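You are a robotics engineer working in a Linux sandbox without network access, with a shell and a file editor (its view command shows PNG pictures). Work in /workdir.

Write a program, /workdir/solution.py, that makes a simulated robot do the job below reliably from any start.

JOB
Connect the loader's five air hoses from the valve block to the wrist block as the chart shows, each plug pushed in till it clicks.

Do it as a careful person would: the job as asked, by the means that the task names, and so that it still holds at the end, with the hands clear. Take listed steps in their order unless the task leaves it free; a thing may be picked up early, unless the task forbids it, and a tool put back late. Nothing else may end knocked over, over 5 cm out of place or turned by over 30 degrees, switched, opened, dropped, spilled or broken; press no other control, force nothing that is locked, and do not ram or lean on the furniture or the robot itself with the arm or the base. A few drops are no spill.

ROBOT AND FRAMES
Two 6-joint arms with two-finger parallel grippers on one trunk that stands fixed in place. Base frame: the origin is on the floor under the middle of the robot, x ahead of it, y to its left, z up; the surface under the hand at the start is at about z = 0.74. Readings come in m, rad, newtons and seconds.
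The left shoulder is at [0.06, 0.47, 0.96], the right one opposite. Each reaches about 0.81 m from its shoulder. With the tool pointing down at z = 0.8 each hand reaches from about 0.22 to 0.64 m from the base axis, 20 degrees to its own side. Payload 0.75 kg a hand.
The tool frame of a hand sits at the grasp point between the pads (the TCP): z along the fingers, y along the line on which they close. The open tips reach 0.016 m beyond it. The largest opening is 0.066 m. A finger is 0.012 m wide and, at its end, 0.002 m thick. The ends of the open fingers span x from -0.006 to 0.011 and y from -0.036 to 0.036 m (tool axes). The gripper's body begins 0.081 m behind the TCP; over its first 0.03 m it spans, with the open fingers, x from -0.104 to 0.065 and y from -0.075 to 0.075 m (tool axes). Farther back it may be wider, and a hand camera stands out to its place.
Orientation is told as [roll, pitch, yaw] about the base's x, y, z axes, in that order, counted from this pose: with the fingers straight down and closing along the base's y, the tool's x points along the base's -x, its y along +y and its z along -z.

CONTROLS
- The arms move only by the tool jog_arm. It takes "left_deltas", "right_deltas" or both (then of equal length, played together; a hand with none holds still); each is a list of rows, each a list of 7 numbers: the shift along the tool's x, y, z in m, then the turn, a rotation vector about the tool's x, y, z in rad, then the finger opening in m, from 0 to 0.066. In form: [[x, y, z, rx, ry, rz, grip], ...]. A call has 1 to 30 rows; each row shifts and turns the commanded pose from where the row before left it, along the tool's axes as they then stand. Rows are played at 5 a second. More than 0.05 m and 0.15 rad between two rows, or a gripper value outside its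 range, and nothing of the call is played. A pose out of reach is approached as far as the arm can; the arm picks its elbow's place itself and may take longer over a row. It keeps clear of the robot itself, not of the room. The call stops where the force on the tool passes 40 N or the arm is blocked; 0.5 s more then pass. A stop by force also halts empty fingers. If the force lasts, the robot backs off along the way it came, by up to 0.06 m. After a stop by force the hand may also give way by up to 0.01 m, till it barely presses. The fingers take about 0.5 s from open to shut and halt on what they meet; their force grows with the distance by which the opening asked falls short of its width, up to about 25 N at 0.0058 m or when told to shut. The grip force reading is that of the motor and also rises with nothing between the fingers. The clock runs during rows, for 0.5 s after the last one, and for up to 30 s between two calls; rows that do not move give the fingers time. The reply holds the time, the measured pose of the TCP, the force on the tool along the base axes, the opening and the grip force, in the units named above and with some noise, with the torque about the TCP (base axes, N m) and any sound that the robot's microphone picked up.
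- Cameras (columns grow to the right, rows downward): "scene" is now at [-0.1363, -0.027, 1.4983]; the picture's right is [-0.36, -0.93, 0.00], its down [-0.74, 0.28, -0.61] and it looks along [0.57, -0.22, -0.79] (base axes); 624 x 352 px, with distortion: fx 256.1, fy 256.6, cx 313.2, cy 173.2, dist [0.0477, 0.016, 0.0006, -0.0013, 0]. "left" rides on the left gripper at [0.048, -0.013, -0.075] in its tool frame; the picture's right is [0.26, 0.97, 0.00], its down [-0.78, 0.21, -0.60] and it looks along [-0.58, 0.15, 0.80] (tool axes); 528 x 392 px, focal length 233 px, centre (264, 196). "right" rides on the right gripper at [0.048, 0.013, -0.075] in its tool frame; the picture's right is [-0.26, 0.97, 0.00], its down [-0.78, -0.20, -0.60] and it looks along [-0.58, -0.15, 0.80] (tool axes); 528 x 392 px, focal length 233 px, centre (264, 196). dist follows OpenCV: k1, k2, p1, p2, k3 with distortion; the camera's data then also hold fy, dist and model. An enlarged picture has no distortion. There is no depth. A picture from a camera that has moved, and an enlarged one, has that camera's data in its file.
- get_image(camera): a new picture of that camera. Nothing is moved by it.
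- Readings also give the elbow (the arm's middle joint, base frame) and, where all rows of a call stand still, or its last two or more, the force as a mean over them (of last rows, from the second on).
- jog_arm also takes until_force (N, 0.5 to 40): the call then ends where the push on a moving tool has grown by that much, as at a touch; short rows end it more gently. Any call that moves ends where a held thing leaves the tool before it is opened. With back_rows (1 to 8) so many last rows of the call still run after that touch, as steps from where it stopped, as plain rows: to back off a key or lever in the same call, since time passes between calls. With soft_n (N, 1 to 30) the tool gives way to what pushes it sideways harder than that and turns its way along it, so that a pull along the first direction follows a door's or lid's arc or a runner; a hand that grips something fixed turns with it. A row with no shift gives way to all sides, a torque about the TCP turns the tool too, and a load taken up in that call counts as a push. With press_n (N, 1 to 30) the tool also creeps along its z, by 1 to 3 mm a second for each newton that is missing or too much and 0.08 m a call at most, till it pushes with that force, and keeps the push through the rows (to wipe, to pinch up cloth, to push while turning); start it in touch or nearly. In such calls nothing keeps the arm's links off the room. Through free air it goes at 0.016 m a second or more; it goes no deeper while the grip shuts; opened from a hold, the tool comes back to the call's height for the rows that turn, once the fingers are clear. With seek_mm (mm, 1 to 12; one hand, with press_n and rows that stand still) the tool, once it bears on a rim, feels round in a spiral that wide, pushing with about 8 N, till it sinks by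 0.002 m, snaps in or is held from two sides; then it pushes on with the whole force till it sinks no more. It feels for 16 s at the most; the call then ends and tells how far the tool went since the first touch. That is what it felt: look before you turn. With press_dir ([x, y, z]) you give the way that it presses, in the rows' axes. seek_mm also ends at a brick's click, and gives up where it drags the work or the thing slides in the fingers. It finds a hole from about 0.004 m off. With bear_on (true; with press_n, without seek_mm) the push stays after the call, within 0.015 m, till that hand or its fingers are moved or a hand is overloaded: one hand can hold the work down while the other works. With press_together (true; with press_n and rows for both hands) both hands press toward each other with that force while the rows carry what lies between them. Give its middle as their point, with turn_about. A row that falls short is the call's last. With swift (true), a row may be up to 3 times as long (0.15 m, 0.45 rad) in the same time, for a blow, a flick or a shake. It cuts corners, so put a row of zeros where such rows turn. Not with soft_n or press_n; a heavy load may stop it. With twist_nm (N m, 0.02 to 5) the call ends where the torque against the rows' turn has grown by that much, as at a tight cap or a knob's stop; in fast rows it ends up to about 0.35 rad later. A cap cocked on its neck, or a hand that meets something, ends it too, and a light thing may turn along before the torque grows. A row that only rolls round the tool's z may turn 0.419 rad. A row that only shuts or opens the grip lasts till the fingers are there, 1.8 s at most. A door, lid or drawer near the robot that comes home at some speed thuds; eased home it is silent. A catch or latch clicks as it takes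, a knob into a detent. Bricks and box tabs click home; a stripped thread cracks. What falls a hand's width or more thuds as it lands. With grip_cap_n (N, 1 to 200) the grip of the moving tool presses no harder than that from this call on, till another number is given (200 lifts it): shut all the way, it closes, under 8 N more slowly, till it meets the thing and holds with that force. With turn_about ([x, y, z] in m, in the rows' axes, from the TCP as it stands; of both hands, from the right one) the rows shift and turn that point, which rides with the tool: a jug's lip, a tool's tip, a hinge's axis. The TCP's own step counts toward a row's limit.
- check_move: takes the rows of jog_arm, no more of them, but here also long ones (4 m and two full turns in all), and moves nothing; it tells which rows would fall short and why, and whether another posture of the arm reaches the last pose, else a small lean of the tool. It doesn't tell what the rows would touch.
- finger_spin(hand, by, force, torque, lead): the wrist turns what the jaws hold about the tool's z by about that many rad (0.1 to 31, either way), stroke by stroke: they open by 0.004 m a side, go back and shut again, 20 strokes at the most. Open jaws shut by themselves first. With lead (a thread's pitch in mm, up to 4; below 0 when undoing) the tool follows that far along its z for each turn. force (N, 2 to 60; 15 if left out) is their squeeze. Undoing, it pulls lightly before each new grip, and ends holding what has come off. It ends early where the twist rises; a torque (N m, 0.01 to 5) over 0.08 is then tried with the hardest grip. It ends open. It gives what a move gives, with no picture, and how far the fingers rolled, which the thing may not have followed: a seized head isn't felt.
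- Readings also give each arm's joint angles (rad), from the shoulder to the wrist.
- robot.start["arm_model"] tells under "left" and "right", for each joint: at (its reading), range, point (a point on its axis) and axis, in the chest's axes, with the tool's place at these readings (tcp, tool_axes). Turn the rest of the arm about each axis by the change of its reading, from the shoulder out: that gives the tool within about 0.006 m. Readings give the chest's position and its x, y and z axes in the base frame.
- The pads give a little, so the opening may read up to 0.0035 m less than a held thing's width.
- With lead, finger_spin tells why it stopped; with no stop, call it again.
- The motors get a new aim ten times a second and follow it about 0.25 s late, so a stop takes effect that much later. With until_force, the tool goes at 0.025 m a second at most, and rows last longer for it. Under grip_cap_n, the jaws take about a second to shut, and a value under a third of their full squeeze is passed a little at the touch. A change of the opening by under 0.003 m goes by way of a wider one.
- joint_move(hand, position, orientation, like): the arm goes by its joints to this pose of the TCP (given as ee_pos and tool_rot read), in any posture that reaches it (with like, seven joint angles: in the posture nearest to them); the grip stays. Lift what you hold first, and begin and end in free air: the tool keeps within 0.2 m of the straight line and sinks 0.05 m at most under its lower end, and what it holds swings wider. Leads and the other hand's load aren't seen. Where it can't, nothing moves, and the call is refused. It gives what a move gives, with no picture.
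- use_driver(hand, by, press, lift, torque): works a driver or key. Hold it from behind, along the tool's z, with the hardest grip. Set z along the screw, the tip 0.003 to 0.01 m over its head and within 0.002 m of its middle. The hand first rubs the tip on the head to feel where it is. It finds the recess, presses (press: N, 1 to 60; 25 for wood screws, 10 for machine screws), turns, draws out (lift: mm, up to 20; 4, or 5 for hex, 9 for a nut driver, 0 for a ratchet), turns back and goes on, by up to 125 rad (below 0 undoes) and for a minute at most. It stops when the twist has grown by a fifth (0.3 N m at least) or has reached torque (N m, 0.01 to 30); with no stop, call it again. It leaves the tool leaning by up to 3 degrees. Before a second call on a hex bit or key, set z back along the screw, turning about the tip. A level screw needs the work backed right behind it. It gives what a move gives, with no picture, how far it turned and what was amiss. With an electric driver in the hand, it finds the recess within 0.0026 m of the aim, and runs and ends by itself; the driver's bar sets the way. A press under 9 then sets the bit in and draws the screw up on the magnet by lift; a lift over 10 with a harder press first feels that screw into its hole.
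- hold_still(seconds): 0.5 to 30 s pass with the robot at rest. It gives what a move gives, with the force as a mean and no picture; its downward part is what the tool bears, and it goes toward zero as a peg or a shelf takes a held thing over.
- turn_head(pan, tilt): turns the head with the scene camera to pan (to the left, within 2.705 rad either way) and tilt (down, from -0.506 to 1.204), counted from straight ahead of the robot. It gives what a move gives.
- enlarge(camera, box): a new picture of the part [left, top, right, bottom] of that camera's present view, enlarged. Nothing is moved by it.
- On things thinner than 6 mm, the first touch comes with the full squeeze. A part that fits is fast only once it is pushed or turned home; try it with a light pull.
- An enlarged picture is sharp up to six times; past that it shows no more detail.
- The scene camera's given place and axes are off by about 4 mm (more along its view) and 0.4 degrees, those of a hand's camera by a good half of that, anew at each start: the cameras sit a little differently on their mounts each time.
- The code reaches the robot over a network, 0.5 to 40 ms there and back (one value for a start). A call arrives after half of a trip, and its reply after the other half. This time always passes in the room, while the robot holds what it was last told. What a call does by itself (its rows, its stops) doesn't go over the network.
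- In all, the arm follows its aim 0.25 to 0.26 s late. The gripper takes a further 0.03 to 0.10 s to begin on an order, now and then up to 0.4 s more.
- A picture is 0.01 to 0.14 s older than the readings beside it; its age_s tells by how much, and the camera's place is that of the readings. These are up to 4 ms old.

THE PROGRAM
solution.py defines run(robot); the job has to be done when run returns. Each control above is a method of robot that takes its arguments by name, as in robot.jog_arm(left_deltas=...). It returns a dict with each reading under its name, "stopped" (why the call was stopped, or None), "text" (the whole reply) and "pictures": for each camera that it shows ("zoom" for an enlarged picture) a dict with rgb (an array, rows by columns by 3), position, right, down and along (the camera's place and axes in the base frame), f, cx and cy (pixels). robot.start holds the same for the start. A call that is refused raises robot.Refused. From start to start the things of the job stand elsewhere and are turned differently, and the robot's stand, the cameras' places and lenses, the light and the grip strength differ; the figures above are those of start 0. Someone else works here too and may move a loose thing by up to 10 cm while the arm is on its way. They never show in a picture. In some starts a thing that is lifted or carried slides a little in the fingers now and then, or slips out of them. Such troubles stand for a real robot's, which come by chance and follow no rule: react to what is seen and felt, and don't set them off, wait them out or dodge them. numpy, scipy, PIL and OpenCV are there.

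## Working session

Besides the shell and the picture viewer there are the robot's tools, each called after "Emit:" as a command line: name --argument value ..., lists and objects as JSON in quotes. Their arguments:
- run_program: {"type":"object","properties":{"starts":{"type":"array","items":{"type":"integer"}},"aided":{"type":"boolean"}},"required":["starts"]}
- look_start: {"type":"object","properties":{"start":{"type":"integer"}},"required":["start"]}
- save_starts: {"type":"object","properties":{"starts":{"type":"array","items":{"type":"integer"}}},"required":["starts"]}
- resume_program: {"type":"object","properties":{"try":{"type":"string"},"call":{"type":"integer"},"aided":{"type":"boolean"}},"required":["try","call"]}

Start 0 reads:
time: 0.0
left_ee_pos: [0.3455, 0.0725, 1.0317]
left_tool_rot: [0.018, 0.014, -0.005]
left_force: [0.5, -0.2, 0.1]
left_ft_torque: [0.04, 0.0, -0.04]
left_opening: 0.0658
left_grip_force: 0.1
left_joint angles: [0.948, 0.501, 0.0, 0.948, 0.0, 1.716, 0.942]
left_elbow: [0.1753, 0.3127, 1.1956]
right_ee_pos: [0.323, -0.1427, 1.0253]
right_tool_rot: [-0.018, 0.014, 0.003]
right_force: [0.4, 0.1, -0.4]
right_ft_torque: [0.0, -0.02, 0.01]
right_opening: 0.066
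right_grip_force: 0.1
right_joint angles: [0.894, 0.223, 0.0, 1.395, 0.0, 1.546, 0.89]
right_elbow: [0.1391, -0.3741, 1.241]
chest position: [0.0, 0.0, 0.96]
chest axes: [[1.0, 0.0, 0.0], [0.0, 1.0, 0.0], [0.0, 0.0, 1.0]]
head pan, tilt: [-0.365, 0.911]
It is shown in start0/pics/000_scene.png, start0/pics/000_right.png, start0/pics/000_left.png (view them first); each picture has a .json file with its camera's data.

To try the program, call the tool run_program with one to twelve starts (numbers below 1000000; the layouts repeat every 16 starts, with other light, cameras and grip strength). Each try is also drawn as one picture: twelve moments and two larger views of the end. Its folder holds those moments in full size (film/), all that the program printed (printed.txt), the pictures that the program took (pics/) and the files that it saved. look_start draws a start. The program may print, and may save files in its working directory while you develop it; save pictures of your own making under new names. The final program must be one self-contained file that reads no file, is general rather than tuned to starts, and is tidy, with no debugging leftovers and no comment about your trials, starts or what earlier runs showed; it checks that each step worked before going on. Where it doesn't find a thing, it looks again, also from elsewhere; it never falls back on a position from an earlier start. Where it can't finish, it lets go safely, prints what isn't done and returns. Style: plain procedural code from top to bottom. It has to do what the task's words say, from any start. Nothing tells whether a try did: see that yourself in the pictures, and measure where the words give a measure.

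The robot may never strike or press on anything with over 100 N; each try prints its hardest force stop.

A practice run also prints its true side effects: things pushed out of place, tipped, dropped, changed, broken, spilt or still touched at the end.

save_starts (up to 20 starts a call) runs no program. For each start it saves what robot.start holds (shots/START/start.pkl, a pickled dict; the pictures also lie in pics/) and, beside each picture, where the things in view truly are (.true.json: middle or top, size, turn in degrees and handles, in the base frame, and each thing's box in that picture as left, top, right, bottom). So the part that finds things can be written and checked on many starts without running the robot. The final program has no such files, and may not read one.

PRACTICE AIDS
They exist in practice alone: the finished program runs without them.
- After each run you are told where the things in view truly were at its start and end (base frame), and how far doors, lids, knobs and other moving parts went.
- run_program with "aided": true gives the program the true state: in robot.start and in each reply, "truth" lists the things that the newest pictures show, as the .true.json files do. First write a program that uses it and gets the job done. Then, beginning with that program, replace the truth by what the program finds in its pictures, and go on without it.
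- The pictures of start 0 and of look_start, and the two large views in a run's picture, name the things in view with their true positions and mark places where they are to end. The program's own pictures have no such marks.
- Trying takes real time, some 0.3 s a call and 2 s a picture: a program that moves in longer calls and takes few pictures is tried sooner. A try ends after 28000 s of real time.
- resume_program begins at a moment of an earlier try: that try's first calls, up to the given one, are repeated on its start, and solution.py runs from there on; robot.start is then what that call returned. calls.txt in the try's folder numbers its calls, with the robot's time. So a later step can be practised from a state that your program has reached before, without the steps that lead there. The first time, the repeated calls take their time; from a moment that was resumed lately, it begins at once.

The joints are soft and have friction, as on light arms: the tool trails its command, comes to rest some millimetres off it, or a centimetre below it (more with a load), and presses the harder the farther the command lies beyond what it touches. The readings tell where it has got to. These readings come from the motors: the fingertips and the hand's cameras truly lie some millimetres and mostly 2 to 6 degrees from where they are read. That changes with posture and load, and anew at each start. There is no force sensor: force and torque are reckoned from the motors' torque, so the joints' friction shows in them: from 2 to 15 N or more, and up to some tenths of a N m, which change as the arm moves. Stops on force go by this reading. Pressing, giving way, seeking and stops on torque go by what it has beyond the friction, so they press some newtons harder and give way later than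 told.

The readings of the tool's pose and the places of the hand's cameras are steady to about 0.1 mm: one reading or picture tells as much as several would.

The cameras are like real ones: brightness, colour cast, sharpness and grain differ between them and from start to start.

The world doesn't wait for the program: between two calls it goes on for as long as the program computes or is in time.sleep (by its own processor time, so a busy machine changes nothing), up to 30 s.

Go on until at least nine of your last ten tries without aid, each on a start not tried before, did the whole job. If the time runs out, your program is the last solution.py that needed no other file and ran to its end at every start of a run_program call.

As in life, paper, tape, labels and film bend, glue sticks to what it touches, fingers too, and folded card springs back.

```bash
cd /workdir; ls -laR . | head -50; cat start0/pics/*.json; nproc; free -g; python3 -V
```

```text
.:
total 16
drwxr-xr-x  4 agent agent 4096 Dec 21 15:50 .
drwxr-xr-x 22 root  root  4096 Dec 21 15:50 ..
drwxr-xr-x  2 agent agent 4096 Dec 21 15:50 pics
drwxr-xr-x  3 agent agent 4096 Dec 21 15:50 start0

./pics:
total 8
drwxr-xr-x 2 agent agent 4096 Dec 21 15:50 .
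drwxr-xr-x 4 agent agent 4096 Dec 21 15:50 ..

./start0:
total 12
drwxr-xr-x 3 agent agent 4096 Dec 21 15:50 .
drwxr-xr-x 4 agent agent 4096 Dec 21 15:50 ..
drwxr-xr-x 2 agent agent 4096 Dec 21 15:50 pics

./start0/pics:
total 864
drwxr-xr-x 2 agent agent   4096 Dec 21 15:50 .
drwxr-xr-x 3 agent agent   4096 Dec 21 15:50 ..
-rw-r--r-- 1 agent agent    197 Jan  1  1970 000_left.json
-rw-r--r-- 1 agent agent 282926 Jan  1  1970 000_left.png
-rw-r--r-- 1 agent agent    201 Jan  1  1970 000_right.json
-rw-r--r-- 1 agent agent 286157 Jan  1  1970 000_right.png
-rw-r--r-- 1 agent agent    277 Jan  1  1970 000_scene.json
-rw-r--r-- 1 agent agent 290666 Jan  1  1970 000_scene.png
{"position": [0.2986, 0.0587, 1.1074], "right": [-0.2509, 0.9678, 0.0208], "down": [0.7846, 0.1908, 0.5899], "along": [0.567, 0.1644, -0.8072], "f": 232.7, "cx": 264.0, "cy": 196.0, "age_s": 0.041}{"position": [0.2764, -0.1282, 1.1007], "right": [0.2517, 0.9676, -0.0199], "down": [0.7841, -0.1919, 0.5903], "along": [0.5674, -0.1641, -0.8069], "f": 232.7, "cx": 264.0, "cy": 196.0, "age_s": 0.038}{"position": [-0.1363, -0.027, 1.4983], "right": [-0.3563, -0.9344, 0.0], "down": [-0.7379, 0.2814, -0.6134], "along": [0.5732, -0.2186, -0.7898], "f": 256.1, "cx": 313.2, "cy": 173.2, "fy": 256.6, "dist": [0.0477, 0.016, 0.0006, -0.0013, 0], "model": "radial", "age_s": 0.026}2
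               total        used        free      shared  buff/cache   available
Mem:               3           0           3           0           0           3
Swap:              0           0           0
Python 3.13.15
```

View /workdir/start0/pics/000_scene.png

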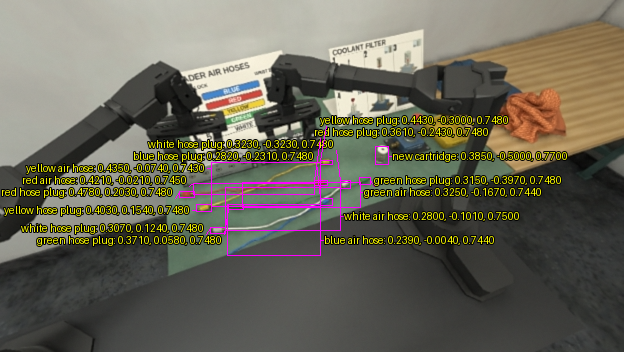

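View /workdir/start0/pics/000_right.png

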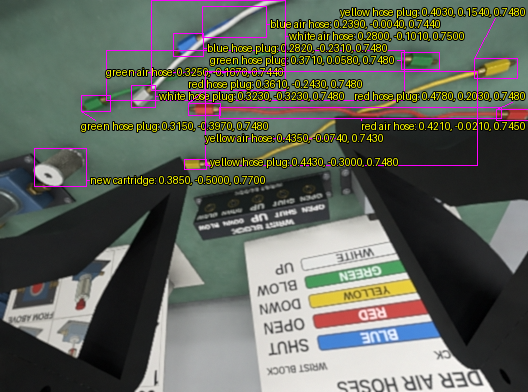

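View /workdir/start0/pics/000_left.png

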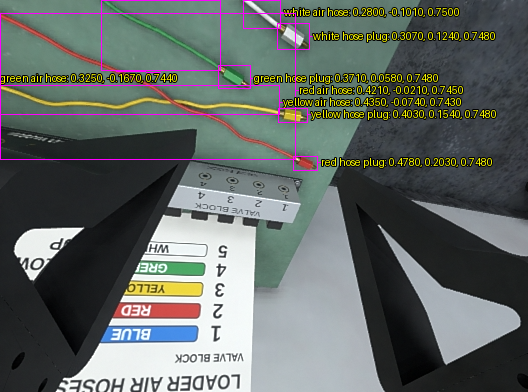

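Emit:
save_starts --starts '[0,1,2,3,4,5,6,7,8,9,10,11,12,13,14,15]'

```text
shots/0: start.pkl, pics/000_scene.true.json, pics/000_right.true.json, pics/000_left.true.json
shots/1: start.pkl, pics/000_scene.true.json, pics/000_right.true.json, pics/000_left.true.json
shots/2: start.pkl, pics/000_scene.true.json, pics/000_right.true.json, pics/000_left.true.json
shots/3: start.pkl, pics/000_scene.true.json, pics/000_right.true.json, pics/000_left.true.json
shots/4: start.pkl, pics/000_scene.true.json, pics/000_right.true.json, pics/000_left.true.json
shots/5: start.pkl, pics/000_scene.true.json, pics/000_right.true.json, pics/000_left.true.json
shots/6: start.pkl, pics/000_scene.true.json, pics/000_right.true.json, pics/000_left.true.json
shots/7: start.pkl, pics/000_scene.true.json, pics/000_right.true.json, pics/000_left.true.json
shots/8: start.pkl, pics/000_scene.true.json, pics/000_right.true.json, pics/000_left.true.json
shots/9: start.pkl, pics/000_scene.true.json, pics/000_right.true.json, pics/000_left.true.json
shots/10: start.pkl, pics/000_scene.true.json, pics/000_right.true.json, pics/000_left.true.json
shots/11: start.pkl, pics/000_scene.true.json, pics/000_right.true.json, pics/000_left.true.json
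shots/12: start.pkl, pics/000_scene.true.json, pics/000_right.true.json, pics/000_left.true.json
shots/13: start.pkl, pics/000_scene.true.json, pics/000_right.true.json, pics/000_left.true.json
shots/14: start.pkl, pics/000_scene.true.json, pics/000_right.true.json, pics/000_left.true.json
shots/15: start.pkl, pics/000_scene.true.json, pics/000_right.true.json, pics/000_left.true.json
```

Emit:
look_start --start 1

```text
time: 0.0
left_ee_pos: [0.2816, 0.0655, 1.0602]
left_tool_rot: [0.019, 0.012, -0.003]
left_force: [-0.1, 0.0, 0.6]
left_ft_torque: [0.0, 0.03, 0.01]
left_opening: 0.0661
left_grip_force: 0.2
left_joint angles: [1.07, 0.391, 0.0, 1.028, 0.002, 1.745, 1.065]
left_elbow: [0.1415, 0.3216, 1.2137]
right_ee_pos: [0.2991, -0.1893, 1.1084]
right_tool_rot: [-0.015, 0.012, 0.005]
right_force: [-0.2, 0.5, -0.7]
right_ft_torque: [0.0, -0.05, -0.03]
right_opening: 0.066
right_grip_force: 0.1
right_joint angles: [0.866, 0.059, 0.0, 1.337, 0.0, 1.766, 0.86]
right_elbow: [0.1104, -0.4126, 1.2576]
chest position: [-0.0, 0.0, 0.9601]
chest axes: [[1.0, 0.0004, 0.0], [-0.0004, 1.0, 0.0], [0.0, 0.0, 1.0]]
head pan, tilt: [0.07, 0.995]
pictures: runs/002_start1/pics/000_scene.png, runs/002_start1/pics/000_right.png, runs/002_start1/pics/000_left.png
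```

```bash
cd /workdir; ls -R shots/0; cat shots/0/pics/000_scene.true.json; echo; python3 -c "
import pickle
d=pickle.load(open('shots/0/start.pkl','rb'))
for k,v in d.items():
    if k=='pictures':
        for c,p in v.items(): print(c,{a:(b if a!='rgb' else b.shape) for a,b in p.items()})
    else: print(k,repr(v))
"; python3 -c "
import cv2,scipy,numpy,PIL;print(cv2.__version__,scipy.__version__,numpy.__version__,PIL.__version__)"; pip list 2>/dev/null; fc-list | head -30; which gcc g++ cc
```

```text
shots/0:
pics
start.pkl

shots/0/pics:
000_left.json
000_left.png
000_left.true.json
000_right.json
000_right.png
000_right.true.json
000_scene.json
000_scene.png
000_scene.true.json
{"time_s": 0.0, "things": [{"name": "green air hose", "centre": [0.325, -0.167, 0.744], "corners": [[0.313, -0.376, 0.748], [0.313, -0.376, 0.748], [0.364, 0.038, 0.748], [0.364, 0.038, 0.748]], "top_z": 0.748, "box": [242, 182, 360, 207]}, {"name": "green hose plug", "centre": [0.371, 0.058, 0.748], "size": [0.015, 0.018, 0.046], "yaw": 50.0, "tilt": 90, "foot_top_z": [0.74, 0.755], "box": [228, 204, 243, 209]}, {"name": "green hose plug", "centre": [0.315, -0.397, 0.748], "size": [0.015, 0.018, 0.046], "yaw": 116.0, "tilt": 90, "foot_top_z": [0.74, 0.755], "box": [359, 177, 370, 184]}, {"name": "blue air hose", "centre": [0.239, -0.004, 0.744], "corners": [[0.2, 0.202, 0.748], [0.278, -0.21, 0.748], [0.278, -0.21, 0.748], [0.2, 0.202, 0.748]], "top_z": 0.748, "box": [227, 204, 320, 255]}, {"name": "blue hose plug", "centre": [0.282, -0.231, 0.748], "size": [0.015, 0.018, 0.046], "yaw": 21.0, "tilt": 90, "foot_top_z": [0.74, 0.755], "box": [320, 198, 332, 205]}, {"name": "white air hose", "centre": [0.28, -0.101, 0.75], "corners": [[0.301, 0.104, 0.748], [0.316, -0.303, 0.749], [0.316,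 -0.303, 0.749], [0.301, 0.104, 0.748]], "top_z": 0.758, "box": [225, 187, 340, 230]}, {"name": "white hose plug", "centre": [0.307, 0.124, 0.748], "size": [0.015, 0.018, 0.046], "yaw": 165.0, "tilt": 90, "foot_top_z": [0.736, 0.759], "box": [210, 227, 225, 233]}, {"name": "white hose plug", "centre": [0.323, -0.323, 0.748], "size": [0.015, 0.018, 0.046], "yaw": 21.0, "tilt": 88, "foot_top_z": [0.736, 0.76], "box": [340, 180, 350, 188]}, {"name": "red air hose", "centre": [0.421, -0.021, 0.745], "corners": [[0.366, -0.223, 0.748], [0.366, -0.223, 0.748], [0.473, 0.183, 0.748], [0.473, 0.183, 0.748]], "top_z": 0.748, "box": [193, 183, 314, 194]}, {"name": "red hose plug", "centre": [0.478, 0.203, 0.748], "size": [0.015, 0.018, 0.046], "yaw": 27.0, "tilt": 90, "foot_top_z": [0.74, 0.755], "box": [179, 191, 194, 197]}, {"name": "red hose plug", "centre": [0.361, -0.243, 0.748], "size": [0.015, 0.018, 0.046], "yaw": 106.0, "tilt": 90, "foot_top_z": [0.74, 0.755], "box": [314, 180, 327, 185]}, {"name": "yellow air hose", "centre": [0.435, -0.074, 0.743], "corners": [[0.403, 0.133, 0.748], [0.447, -0.28, 0.748], [0.447, -0.28, 0.748], [0.403, 0.133, 0.748]], "top_z": 0.748, "box": [211, 162, 320, 206]}, {"name": "yellow hose plug", "centre": [0.403, 0.154, 0.748], "size": [0.015, 0.018, 0.046], "yaw": 53.0, "tilt": 90, "foot_top_z": [0.74, 0.755], "box": [196, 204, 211, 211]}, {"name": "yellow hose plug", "centre": [0.443, -0.3, 0.748], "size": [0.015, 0.018, 0.046], "yaw": 36.0, "tilt": 90, "foot_top_z": [0.74, 0.755], "box": [320, 160, 332, 164]}, {"name": "new cartridge", "centre": [0.385, -0.5, 0.77], "size": [0.038, 0.038, 0.06], "yaw": 90.0, "tilt": 0, "foot_top_z": [0.74, 0.8], "box": [375, 146, 388, 164]}]}
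stopped None
text 'time: 0.0\nleft_ee_pos: [0.3455, 0.0725, 1.0317]\nleft_tool_rot: [0.018, 0.014, -0.005]\nleft_force: [0.5, -0.2, 0.1]\nleft_ft_torque: [0.04, 0.0, -0.04]\nleft_opening: 0.0658\nleft_grip_force: 0.1\nleft_joint angles: [0.948, 0.501, 0.0, 0.948, 0.0, 1.716, 0.942]\nleft_elbow: [0.1753, 0.3127, 1.1956]\nright_ee_pos: [0.323, -0.1427, 1.0253]\nright_tool_rot: [-0.018, 0.014, 0.003]\nright_force: [0.4, 0.1, -0.4]\nright_ft_torque: [0.0, -0.02, 0.01]\nright_opening: 0.066\nright_grip_force: 0.1\nright_joint angles: [0.894, 0.223, 0.0, 1.395, 0.0, 1.546, 0.89]\nright_elbow: [0.1391, -0.3741, 1.241]\nchest position: [0.0, 0.0, 0.96]\nchest axes: [[1.0, 0.0, 0.0], [0.0, 1.0, 0.0], [0.0, 0.0, 1.0]]\nhead pan, tilt: [-0.365, 0.911]'
time 0.0
left_ee_pos [0.3455, 0.0725, 1.0317]
left_tool_rot [0.018, 0.014, -0.005]
left_force [0.5, -0.2, 0.1]
left_ft_torque [0.04, 0.0, -0.04]
left_opening 0.0658
left_grip_force 0.1
left_joint angles [0.948, 0.501, 0.0, 0.948, 0.0, 1.716, 0.942]
left_elbow [0.1753, 0.3127, 1.1956]
right_ee_pos [0.323, -0.1427, 1.0253]
right_tool_rot [-0.018, 0.014, 0.003]
right_force [0.4, 0.1, -0.4]
right_ft_torque [0.0, -0.02, 0.01]
right_opening 0.066
right_grip_force 0.1
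right_joint angles [0.894, 0.223, 0.0, 1.395, 0.0, 1.546, 0.89]
right_elbow [0.1391, -0.3741, 1.241]
chest position [0.0, 0.0, 0.96]
chest axes [[1.0, 0.0, 0.0], [0.0, 1.0, 0.0], [0.0, 0.0, 1.0]]
head pan, tilt [-0.365, 0.911]
scene {'position': array([-0.1363, -0.027 ,  1.4983]), 'right': array([-0.3563, -0.9344,  0.    ]), 'down': array([-0.7379,  0.2814, -0.6134]), 'along': array([ 0.5732, -0.2186, -0.7898]), 'f': 256.1, 'cx': 313.2, 'cy': 173.2, 'fy': 256.6, 'dist': array([ 0.0477,  0.016 ,  0.0006, -0.0013,  0.    ]), 'model': 'radial', 'age_s': 0.026, 'rgb': (352, 624, 3)}
right {'position': array([ 0.2764, -0.1282,  1.1007]), 'right': array([ 0.2517,  0.9676, -0.0199]), 'down': array([ 0.7841, -0.1919,  0.5903]), 'along': array([ 0.5674, -0.1641, -0.8069]), 'f': 232.7, 'cx': 264.0, 'cy': 196.0, 'age_s': 0.038, 'rgb': (392, 528, 3)}
left {'position': array([0.2986, 0.0587, 1.1074]), 'right': array([-0.2509,  0.9678,  0.0208]), 'down': array([0.7846, 0.1908, 0.5899]), 'along': array([ 0.567 ,  0.1644, -0.8072]), 'f': 232.7, 'cx': 264.0, 'cy': 196.0, 'age_s': 0.041, 'rgb': (392, 528, 3)}
arm_model {'left': {'at': [0.94771, 0.50039, 0.0, 0.94789, 0.00087, 1.71618, 0.94213], 'range': [[-3.05433, 3.05433], [-1.81514, 1.22173], [0.0, 0.0], [0.03491, 3.10669], [-3.05433, 3.05433], [-1.8326, 2.19911], [-3.05433, 3.05433]], 'point': [[0.06, 0.47, -0.0481], [0.06, 0.47, 0.0], [0.06, 0.47, 0.0], [0.1745, 0.3107, 0.2346], [0.2903, 0.1495, 0.2591], [0.3482, 0.0689, 0.2713], [0.3468, 0.0708, 0.1666]], 'axis': [[0.0, 0.0, -1.0], [0.8121, 0.5835, 0.0], [0.0, 0.0, 0.0], [0.8121, 0.5835, 0.0], [-0.5792, 0.806, -0.1222], [0.8121, 0.5835, -0.0008], [0.014, -0.0182, 0.9997]], 'slides': [False, False, False, False, False, False, False], 'tcp': [0.3455, 0.0725, 0.0716], 'tool_axes': [[-0.9999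, 0.0049, 0.0133], [0.0051, 0.9998, 0.0181], [-0.0132, 0.0182, -0.9997]]}, 'right': {'at': [0.89431, 0.2234, 0.0, 1.39452, 0.0, 1.54584, 0.88925], 'range': [[-3.05433, 3.05433], [-1.81514, 1.22173], [0.0, 0.0], [0.03491, 3.10669], [-3.05433, 3.05433], [-1.8326, 2.19911], [-3.05433, 3.05433]], 'point': [[0.06, -0.47, -0.048], [0.06, -0.47, 0.0], [0.06, -0.47, 0.0], [0.138, -0.3729, 0.2793], [0.263, -0.2171, 0.2699], [0.3256, -0.1392, 0.2652], [0.3241, -0.141, 0.1605]], 'axis': [[0.0, 0.0, 1.0], [-0.7798, 0.626, 0.0], [0.0, 0.0, 0.0], [-0.7798, 0.626, 0.0], [0.6253, 0.7789, -0.0472], [-0.7798, 0.626, 0.0], [-0.0139, -0.0173, -0.9998]], 'slides': [False, False, False, False, False, False, False], 'tcp': [0.3229, -0.1427, 0.0655], 'tool_axes': [[-0.9999, -0.0042, 0.0131], [-0.0044, 0.9998, -0.0173], [-0.0131, -0.0173, -0.9998]]}}
4.12.0 1.16.1 2.3.5 12.3.0bash: fc-list: command not found
which: no gcc in (/usr/local/sbin:/usr/local/bin:/usr/sbin:/usr/bin:/sbin:/bin)
which: no g++ in (/usr/local/sbin:/usr/local/bin:/usr/sbin:/usr/bin:/sbin:/bin)
which: no cc in (/usr/local/sbin:/usr/local/bin:/usr/sbin:/usr/bin:/sbin:/bin)
```

View /workdir/runs/002_start1/pics/000_scene.png

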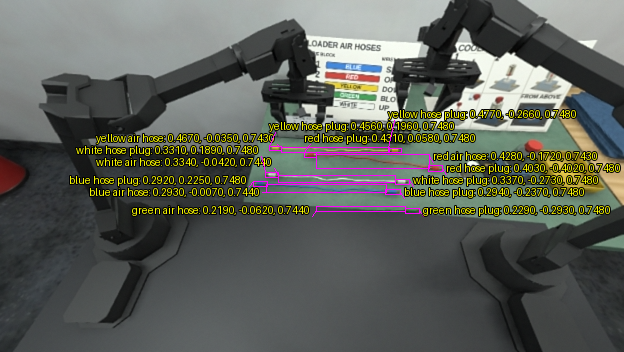

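```bash
cd /workdir; mkdir -p tmp; cat > tmp/mont.py <<'E'
import sys,cv2,numpy as np
def mont(files,out,cols=3,scale=1.0,label=True):
    ims=[]
    for f in files:
        im=cv2.imread(f) if isinstance(f,str) else f
        if scale!=1: im=cv2.resize(im,None,fx=scale,fy=scale,interpolation=cv2.INTER_CUBIC if scale>1 else cv2.INTER_AREA)
        if label and isinstance(f,str): cv2.putText(im,f[-32:],(3,12),0,0.4,(255,0,255),1)
        ims.append(im)
    h=max(i.shape[0] for i in ims); w=max(i.shape[1] for i in ims)
    rows=(len(ims)+cols-1)//cols
    M=np.zeros((rows*h,cols*w,3),np.uint8)
    for k,i in enumerate(ims):
        M[k//cols*h:k//cols*h+i.shape[0],k%cols*w:k%cols*w+i.shape[1]]=i
    cv2.imwrite(out,M)
if __name__=='__main__':
    mont(sys.argv[4:],sys.argv[1],int(sys.argv[2]),float(sys.argv[3]))
E
python3 tmp/mont.py tmp/a.png 3 1 shots/{0,1,2,3,4,5,6,7,8,9,10,11}/pics/000_scene.png
python3 tmp/mont.py tmp/b.png 4 0.95 shots/{0,1,2,3,4,5}/pics/000_{right,left}.png
```

```text
(no output)
```

View /workdir/tmp/a.png

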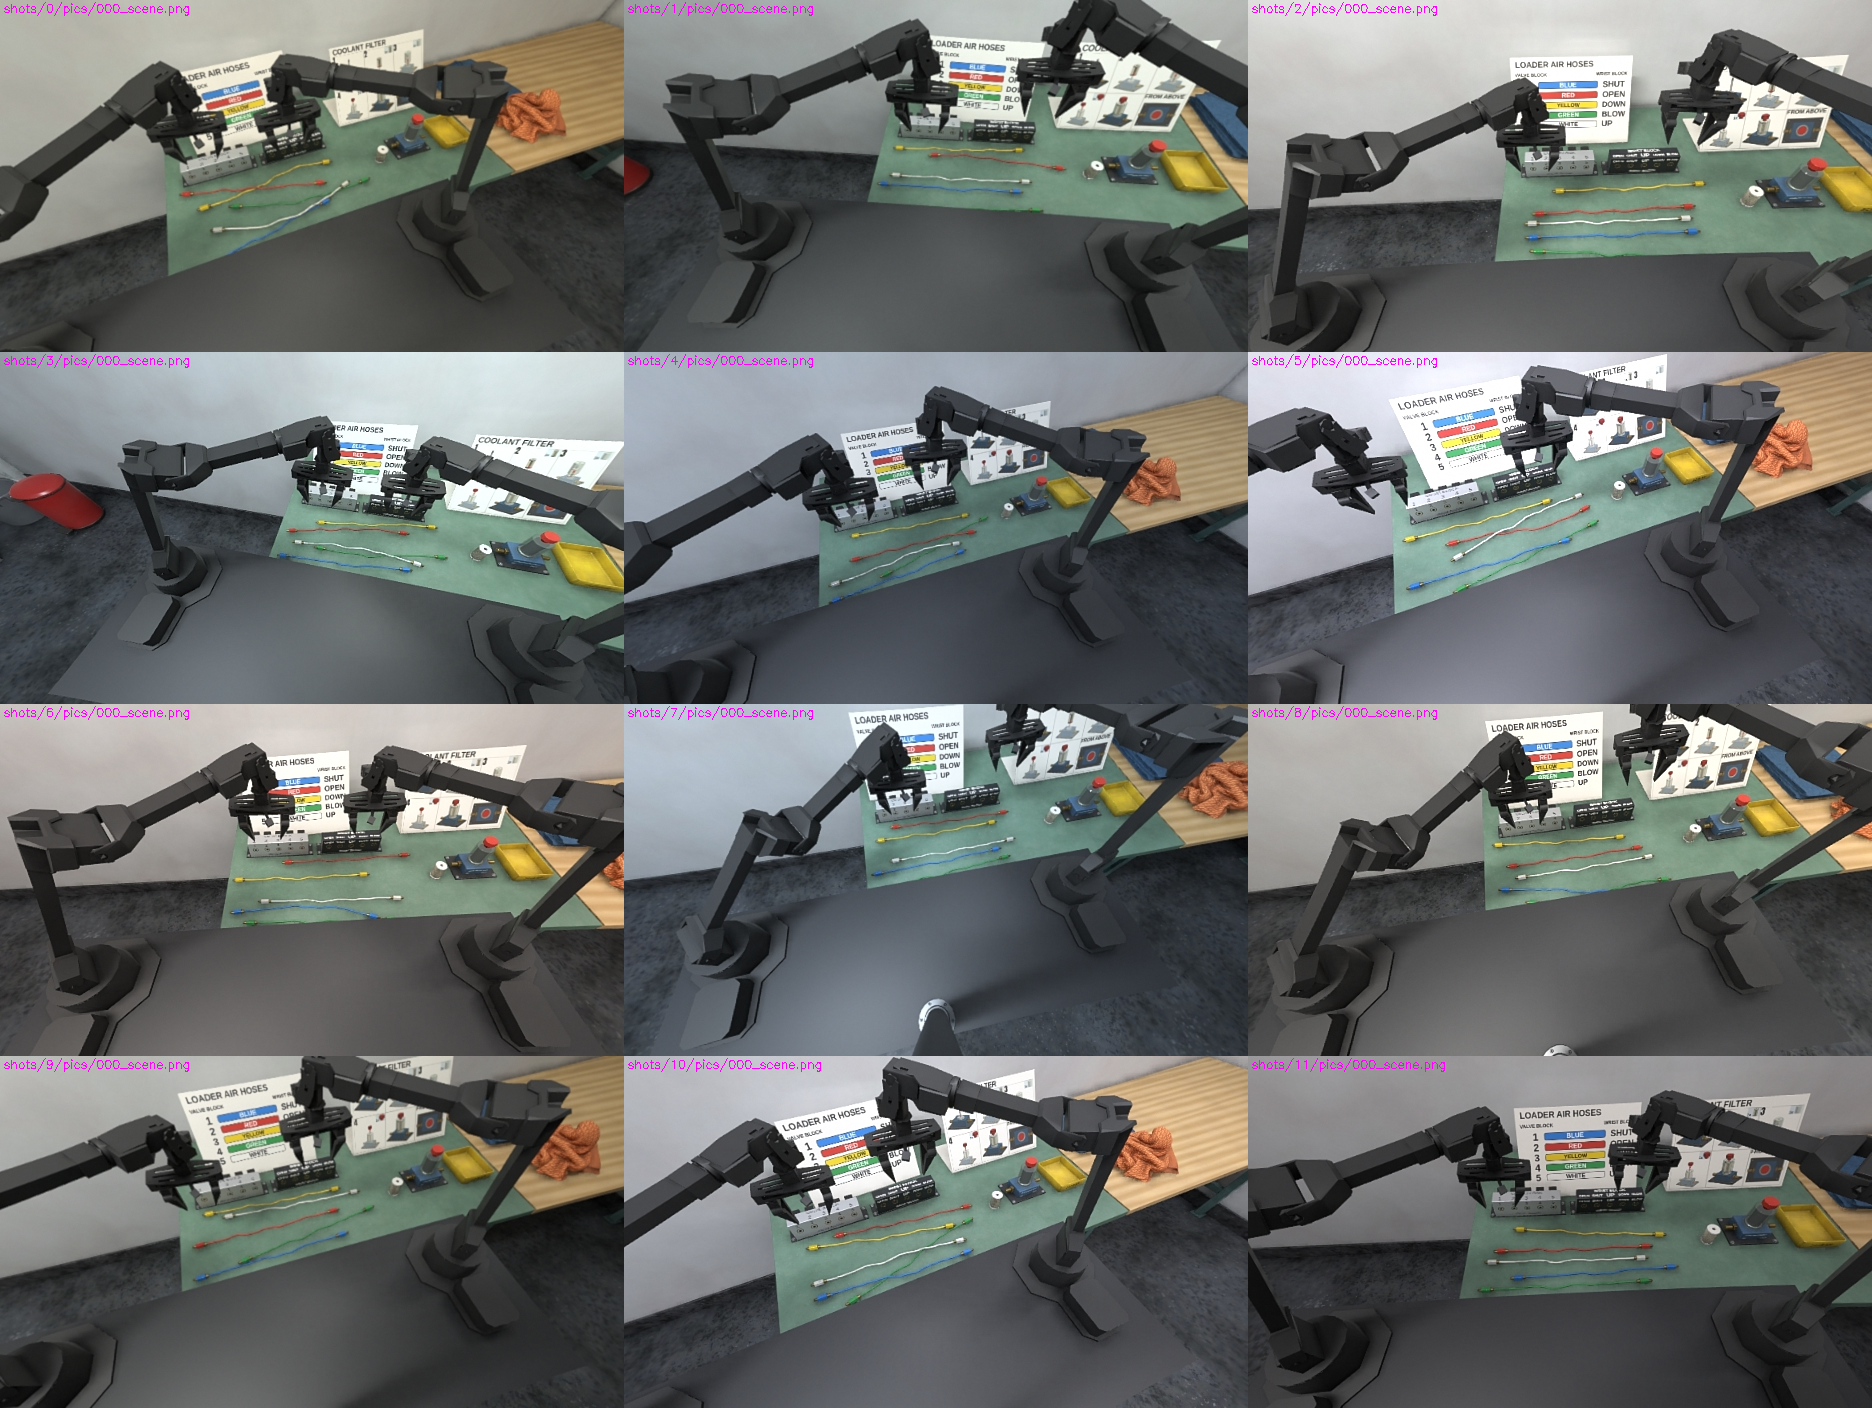

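View /workdir/tmp/b.png

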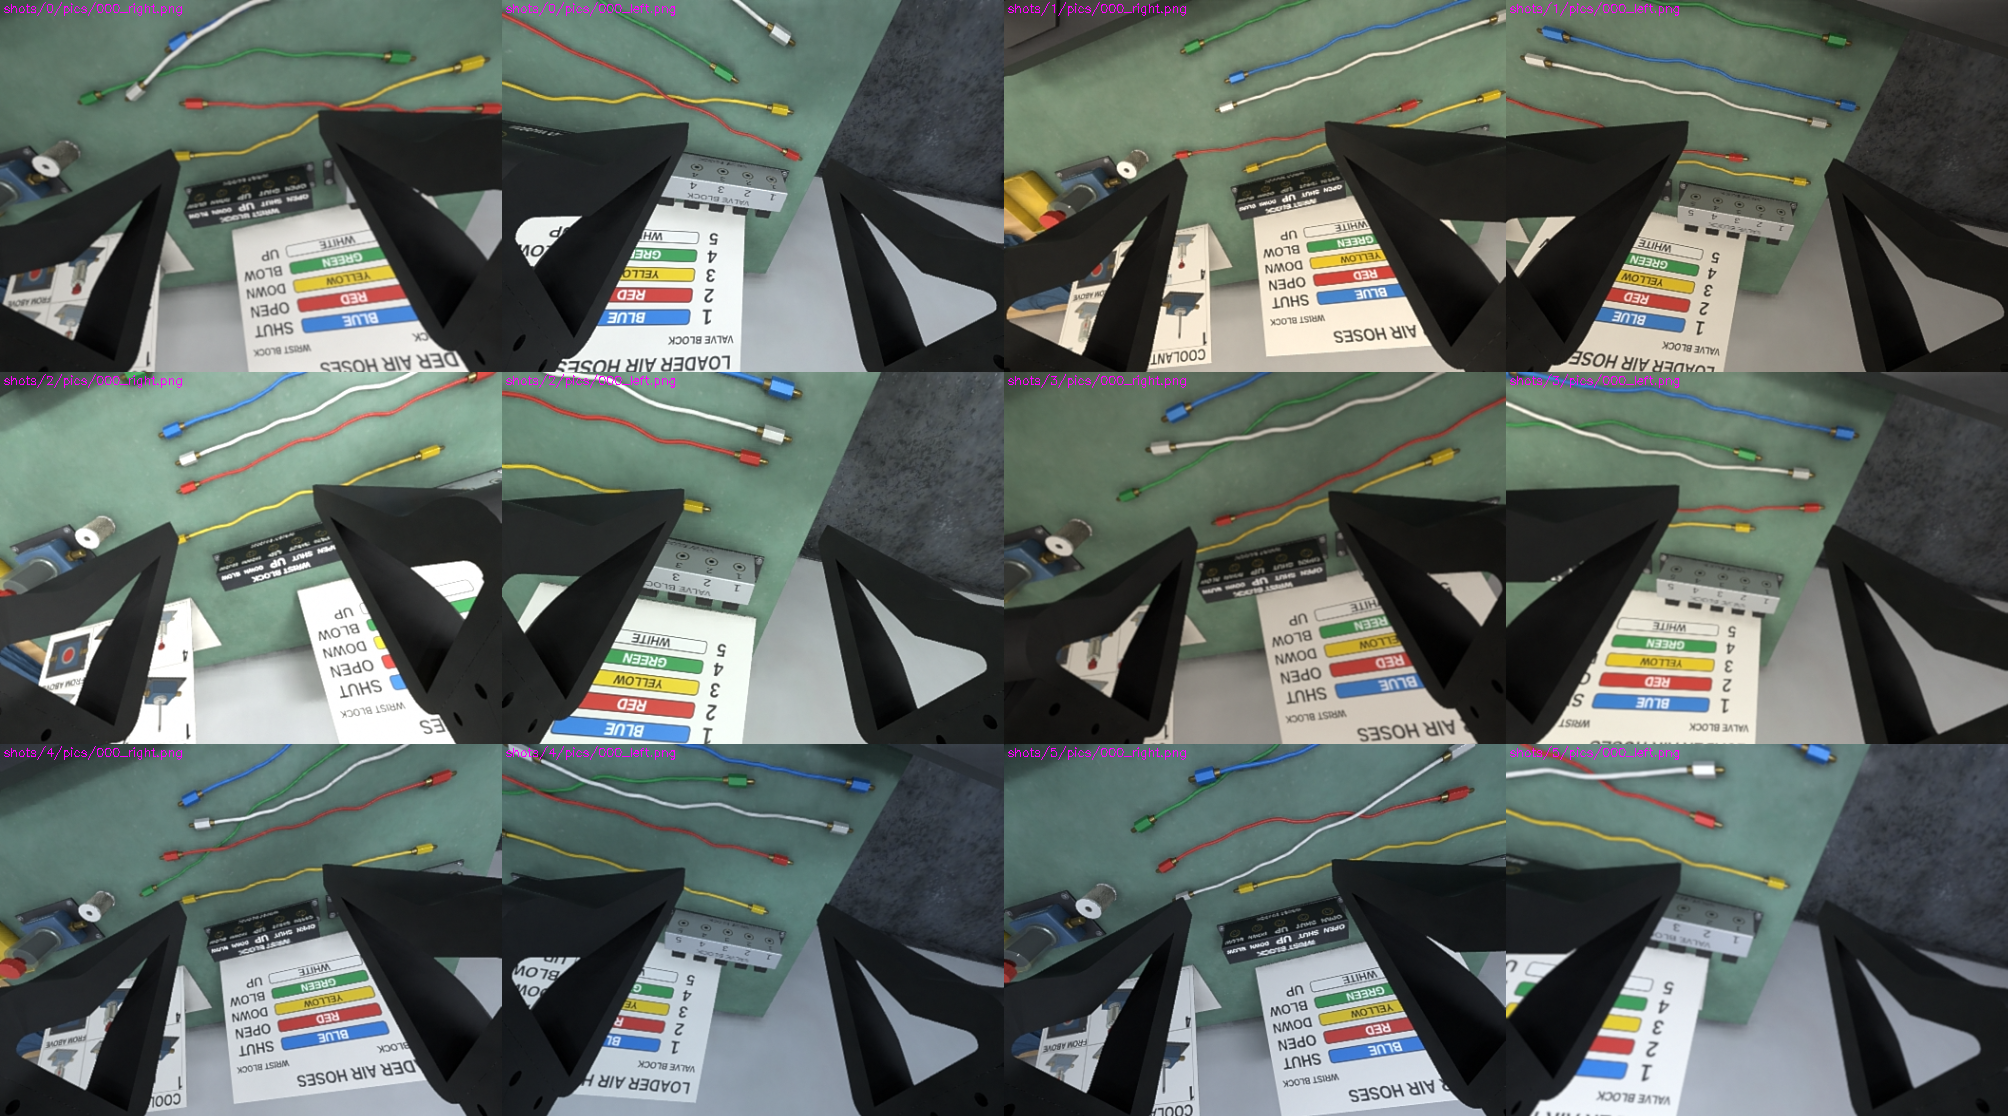

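```bash
cd /workdir; cat > solution.py <<'E'
import numpy as np, pickle, os, sys
from scipy.spatial.transform import Rotation as Rot
R0=np.diag([-1.,1,-1])
def rmat(rpy): return Rot.from_euler('xyz',rpy).as_matrix()@R0
def pose(r,h): return np.array(r[h+'_ee_pos']),rmat(r[h+'_tool_rot'])
def rows(p0,Ra,p1,Rb,g,step=0.03,turn=0.12):
    rv=Rot.from_matrix(Ra.T@Rb).as_rotvec()
    n=int(max(1,np.ceil(np.linalg.norm(p1-p0)/step),np.ceil(np.linalg.norm(rv)/turn)))
    out=[];R=Ra
    for i in range(n):
        out.append(list(map(float,R.T@(p1-p0)/n))+list(map(float,rv/n))+[g])
        R=R@Rot.from_rotvec(rv/n).as_matrix()
    return out
def run(robot):
    print(os.getcwd(),os.listdir('.'),os.path.exists('/workdir/tmp'),sys.version)
    print([a for a in dir(robot) if not a.startswith('__')])
    log=[]
    r=robot.start
    print(r.get('truth'))
    def go(h,p,rpy,g=0.066):
        nonlocal r
        p0,Ra=pose(r,h)
        r=robot.jog_arm(**{h+'_deltas':rows(p0,Ra,np.array(p),rmat(rpy),g)})
        print('GO',h,p,rpy,'\n',r['text'],list(r['pictures']))
        log.append(r)
    go('left',[0.35,0.33,1.0],[0,0,0])
    go('right',[0.35,-0.35,1.0],[0,0,0])
    q=robot.turn_head(pan=-0.05,tilt=0.8); print(q['text'],list(q['pictures'])); log.append(q)
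    q=robot.get_image(camera='scene'); log.append(q); print(q['text'])
    q=robot.enlarge(camera='scene',box=[230,60,400,200]); log.append(q); print(q['text'],{k:v for k,v in q['pictures']['zoom'].items() if k!='rgb'},q['pictures']['zoom']['rgb'].shape)
    go('left',[0.45,0.12,0.85],[0,0,0])
    q=robot.get_image(camera='left'); log.append(q)
    q=robot.enlarge(camera='left',box=[164,100,364,250]); log.append(q); print(q['text'],{k:v for k,v in q['pictures']['zoom'].items() if k!='rgb'},q['pictures']['zoom']['rgb'].shape)
    go('right',[0.45,-0.14,0.85],[0,0,0])
    q=robot.get_image(camera='right'); log.append(q)
    q=robot.enlarge(camera='right',box=[164,100,364,250]); log.append(q)
    for i in range(3):
        r=robot.jog_arm(left_deltas=[[0,0,0,0,0,0,0.066]]); print(r['text'])
    for i in range(6):
        r=robot.jog_arm(left_deltas=[[0,0.001,0,0,0,0,0.066]]); print(r['left_ee_pos'],r['left_tool_rot'],r['left_force'])
    for i in range(6):
        r=robot.jog_arm(left_deltas=[[0,0,-0.001,0,0,0,0.066]]); print(r['left_ee_pos'],r['left_tool_rot'],r['left_force'])
    r=robot.jog_arm(left_deltas=[[0,0,0,0,0,0,0.0]]); print(r['text'])
    q=robot.get_image(camera='left'); log.append(q)
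    pickle.dump(log,open('log.pkl','wb'))
E
python3 tmp/mont.py tmp/a.png 4 0.95 shots/{8,9,10,11,12,13,14,15}/pics/000_right.png shots/{12,13,14,15}/pics/000_left.png
```

```text
(no output)
```

Emit:
run_program --starts '[0]' --aided true

```text
start 0: the program ran to its end; ended at 24 s after 28 calls; force stops 0; side effects: none; picture: runs/003_start0/film.png
truly, at the start (base frame, m): green air hose middle [0.325, -0.167, 0.744]; green hose plug middle [0.371, 0.058, 0.748], turned 50.0 degrees; green hose plug middle [0.315, -0.397, 0.748], turned 116.0 degrees; blue air hose middle [0.239, -0.004, 0.744]; blue hose plug middle [0.282, -0.231, 0.748], turned 21.0 degrees; white air hose middle [0.28, -0.101, 0.75]; white hose plug middle [0.307, 0.124, 0.748], turned 165.0 degrees; white hose plug middle [0.323, -0.323, 0.748], turned 21.0 degrees; red air hose middle [0.421, -0.021, 0.745]; red hose plug middle [0.478, 0.203, 0.748], turned 27.0 degrees; red hose plug middle [0.361, -0.243, 0.748], turned 106.0 degrees; yellow air hose middle [0.435, -0.074, 0.743]; yellow hose plug middle [0.403, 0.154, 0.748], turned 53.0 degrees; yellow hose plug middle [0.443, -0.3, 0.748], turned 36.0 degrees; new cartridge middle [0.385, -0.5, 0.77], turned 90.0 degrees
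truly, at the end (base frame, m): green air hose middle [0.325, -0.167, 0.744]; green hose plug middle [0.371, 0.058, 0.748], turned 50.0 degrees; green hose plug middle [0.315, -0.397, 0.748], turned 116.0 degrees; blue air hose middle [0.239, -0.004, 0.744]; blue hose plug middle [0.282, -0.231, 0.748], turned 21.0 degrees; white air hose middle [0.28, -0.101, 0.75]; white hose plug middle [0.307, 0.124, 0.748], turned 165.0 degrees; white hose plug middle [0.323, -0.323, 0.748], turned 21.0 degrees; red air hose middle [0.421, -0.021, 0.745]; red hose plug middle [0.478, 0.203, 0.748], turned 27.0 degrees; red hose plug middle [0.361, -0.243, 0.748], turned 106.0 degrees; yellow air hose middle [0.435, -0.074, 0.743]; yellow hose plug middle [0.403, 0.154, 0.748], turned 53.0 degrees; yellow hose plug middle [0.443, -0.3, 0.748], turned 36.0 degrees; hose chart middle [0.738, -0.055, 0.873], turned -85.0 degrees; new cartridge middle [0.385, -0.5, 0.77], turned 90.0 degrees
3.7
left_ee_pos: [0.4519, 0.1233, 0.8509]
left_tool_rot: [0.0, -0.003, -0.007]
left_force: [-5.4, 5.2, 0.1]
left_mean force: [-5.31, 5.23, 0.3]
left_ft_torque: [-0.09, -0.02, -0.08]
left_opening: 0.0658
left_grip_force: 0.0
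left_joint angles: [0.724, 0.705, 0.0, 1.203, -0.002, 1.232, 0.717]
left_elbow: [0.2379, 0.3122, 1.15]
right_ee_pos: [0.4502, -0.1435, 0.854]
right_tool_rot: [-0.005, -0.002, -0.005]
right_force: [-4.9, -3.8, 1.4]
right_mean force: [-5.41, -4.74, 0.2]
right_ft_torque: [-0.06, 0.0, 0.06]
right_opening: 0.066
right_grip_force: 0.2
right_joint angles: [0.698, 0.654, 0.0, 1.286, -0.003, 1.204, 0.703]
right_elbow: [0.2366, -0.3212, 1.1605]
left joints allow a turn about the tool's z of: [3.665, -2.269]
chest position: [0.0, 0.0, 0.96]
chest axes: [[1.0, 0.0, 0.0], [0.0, 1.0, 0.0], [0.0, 0.0, 1.0]]
head pan, tilt: [-0.051, 0.799]
[0.452, 0.1232, 0.8509] [0.0, -0.003, -0.007] [-3.3, 2.4, 0.7]
[0.4522, 0.123, 0.8509] [0.0, -0.005, -0.007] [-0.2, 0.7, 1.4]
[0.4522, 0.1231, 0.8508] [0.0, -0.003, -0.007] [1.0, -0.6, 1.1]
[0.4513, 0.124, 0.8489] [0.001, -0.002, -0.007] [4.8, -5.1, 0.1]
[0.4509, 0.1245, 0.8481] [0.003, 0.0, -0.007] [5.3, -3.9, 0.7]
[0.4507, 0.1256, 0.8464] [0.005, 0.002, -0.005] [5.7, -5.0, -0.8]
[0.4507, 0.1257, 0.8464] [0.005, 0.002, -0.005] [5.2, -5.2, -1.1]
[0.4506, 0.1258, 0.8464] [0.005, 0.002, -0.005] [4.9, -5.0, -1.3]
[0.4501, 0.1265, 0.8465] [0.009, 0.005, -0.005] [4.4, -4.3, -2.1]
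[0.4493, 0.1274, 0.8467] [0.011, 0.007, -0.005] [2.3, -2.9, -2.5]
[0.4491, 0.1277, 0.8469] [0.012, 0.009, -0.005] [3.9, -3.4, -2.5]
[0.4489, 0.1279, 0.847] [0.012, 0.01, -0.005] [1.5, -1.6, -2.7]
time: 23.8
left_ee_pos: [0.4487, 0.1277, 0.8473]
left_tool_rot: [0.012, 0.01, -0.005]
left_force: [4.1, -4.7, -1.5]
left_mean force: [3.84, -4.0, -2.3]
left_ft_torque: [0.04, 0.09, 0.06]
left_opening: 0.0001
left_grip_force: 19.1
left_joint angles: [0.723, 0.703, 0.0, 1.218, -0.003, 1.236, 0.717]
left_elbow: [0.2415, 0.3104, 1.1488]
right_ee_pos: [0.4506, -0.1425, 0.8538]
right_tool_rot: [-0.003, -0.002, -0.004]
right_force: [-3.2, -3.1, 1.0]
right_mean force: [-3.38, -3.16, 0.81]
right_ft_torque: [-0.01, -0.03, 0.04]
right_opening: 0.066
right_grip_force: 0.1
right_joint angles: [0.7, 0.656, 0.0, 1.283, -0.003, 1.204, 0.703]
right_elbow: [0.2362, -0.3233, 1.1607]
left joints allow a turn about the tool's z of: [3.665, -2.269]
chest position: [0.0, 0.0, 0.96]
chest axes: [[1.0, 0.0, 0.0], [0.0, 1.0, 0.0], [0.0, 0.0, 1.0]]
head pan, tilt: [-0.051, 0.799]
```

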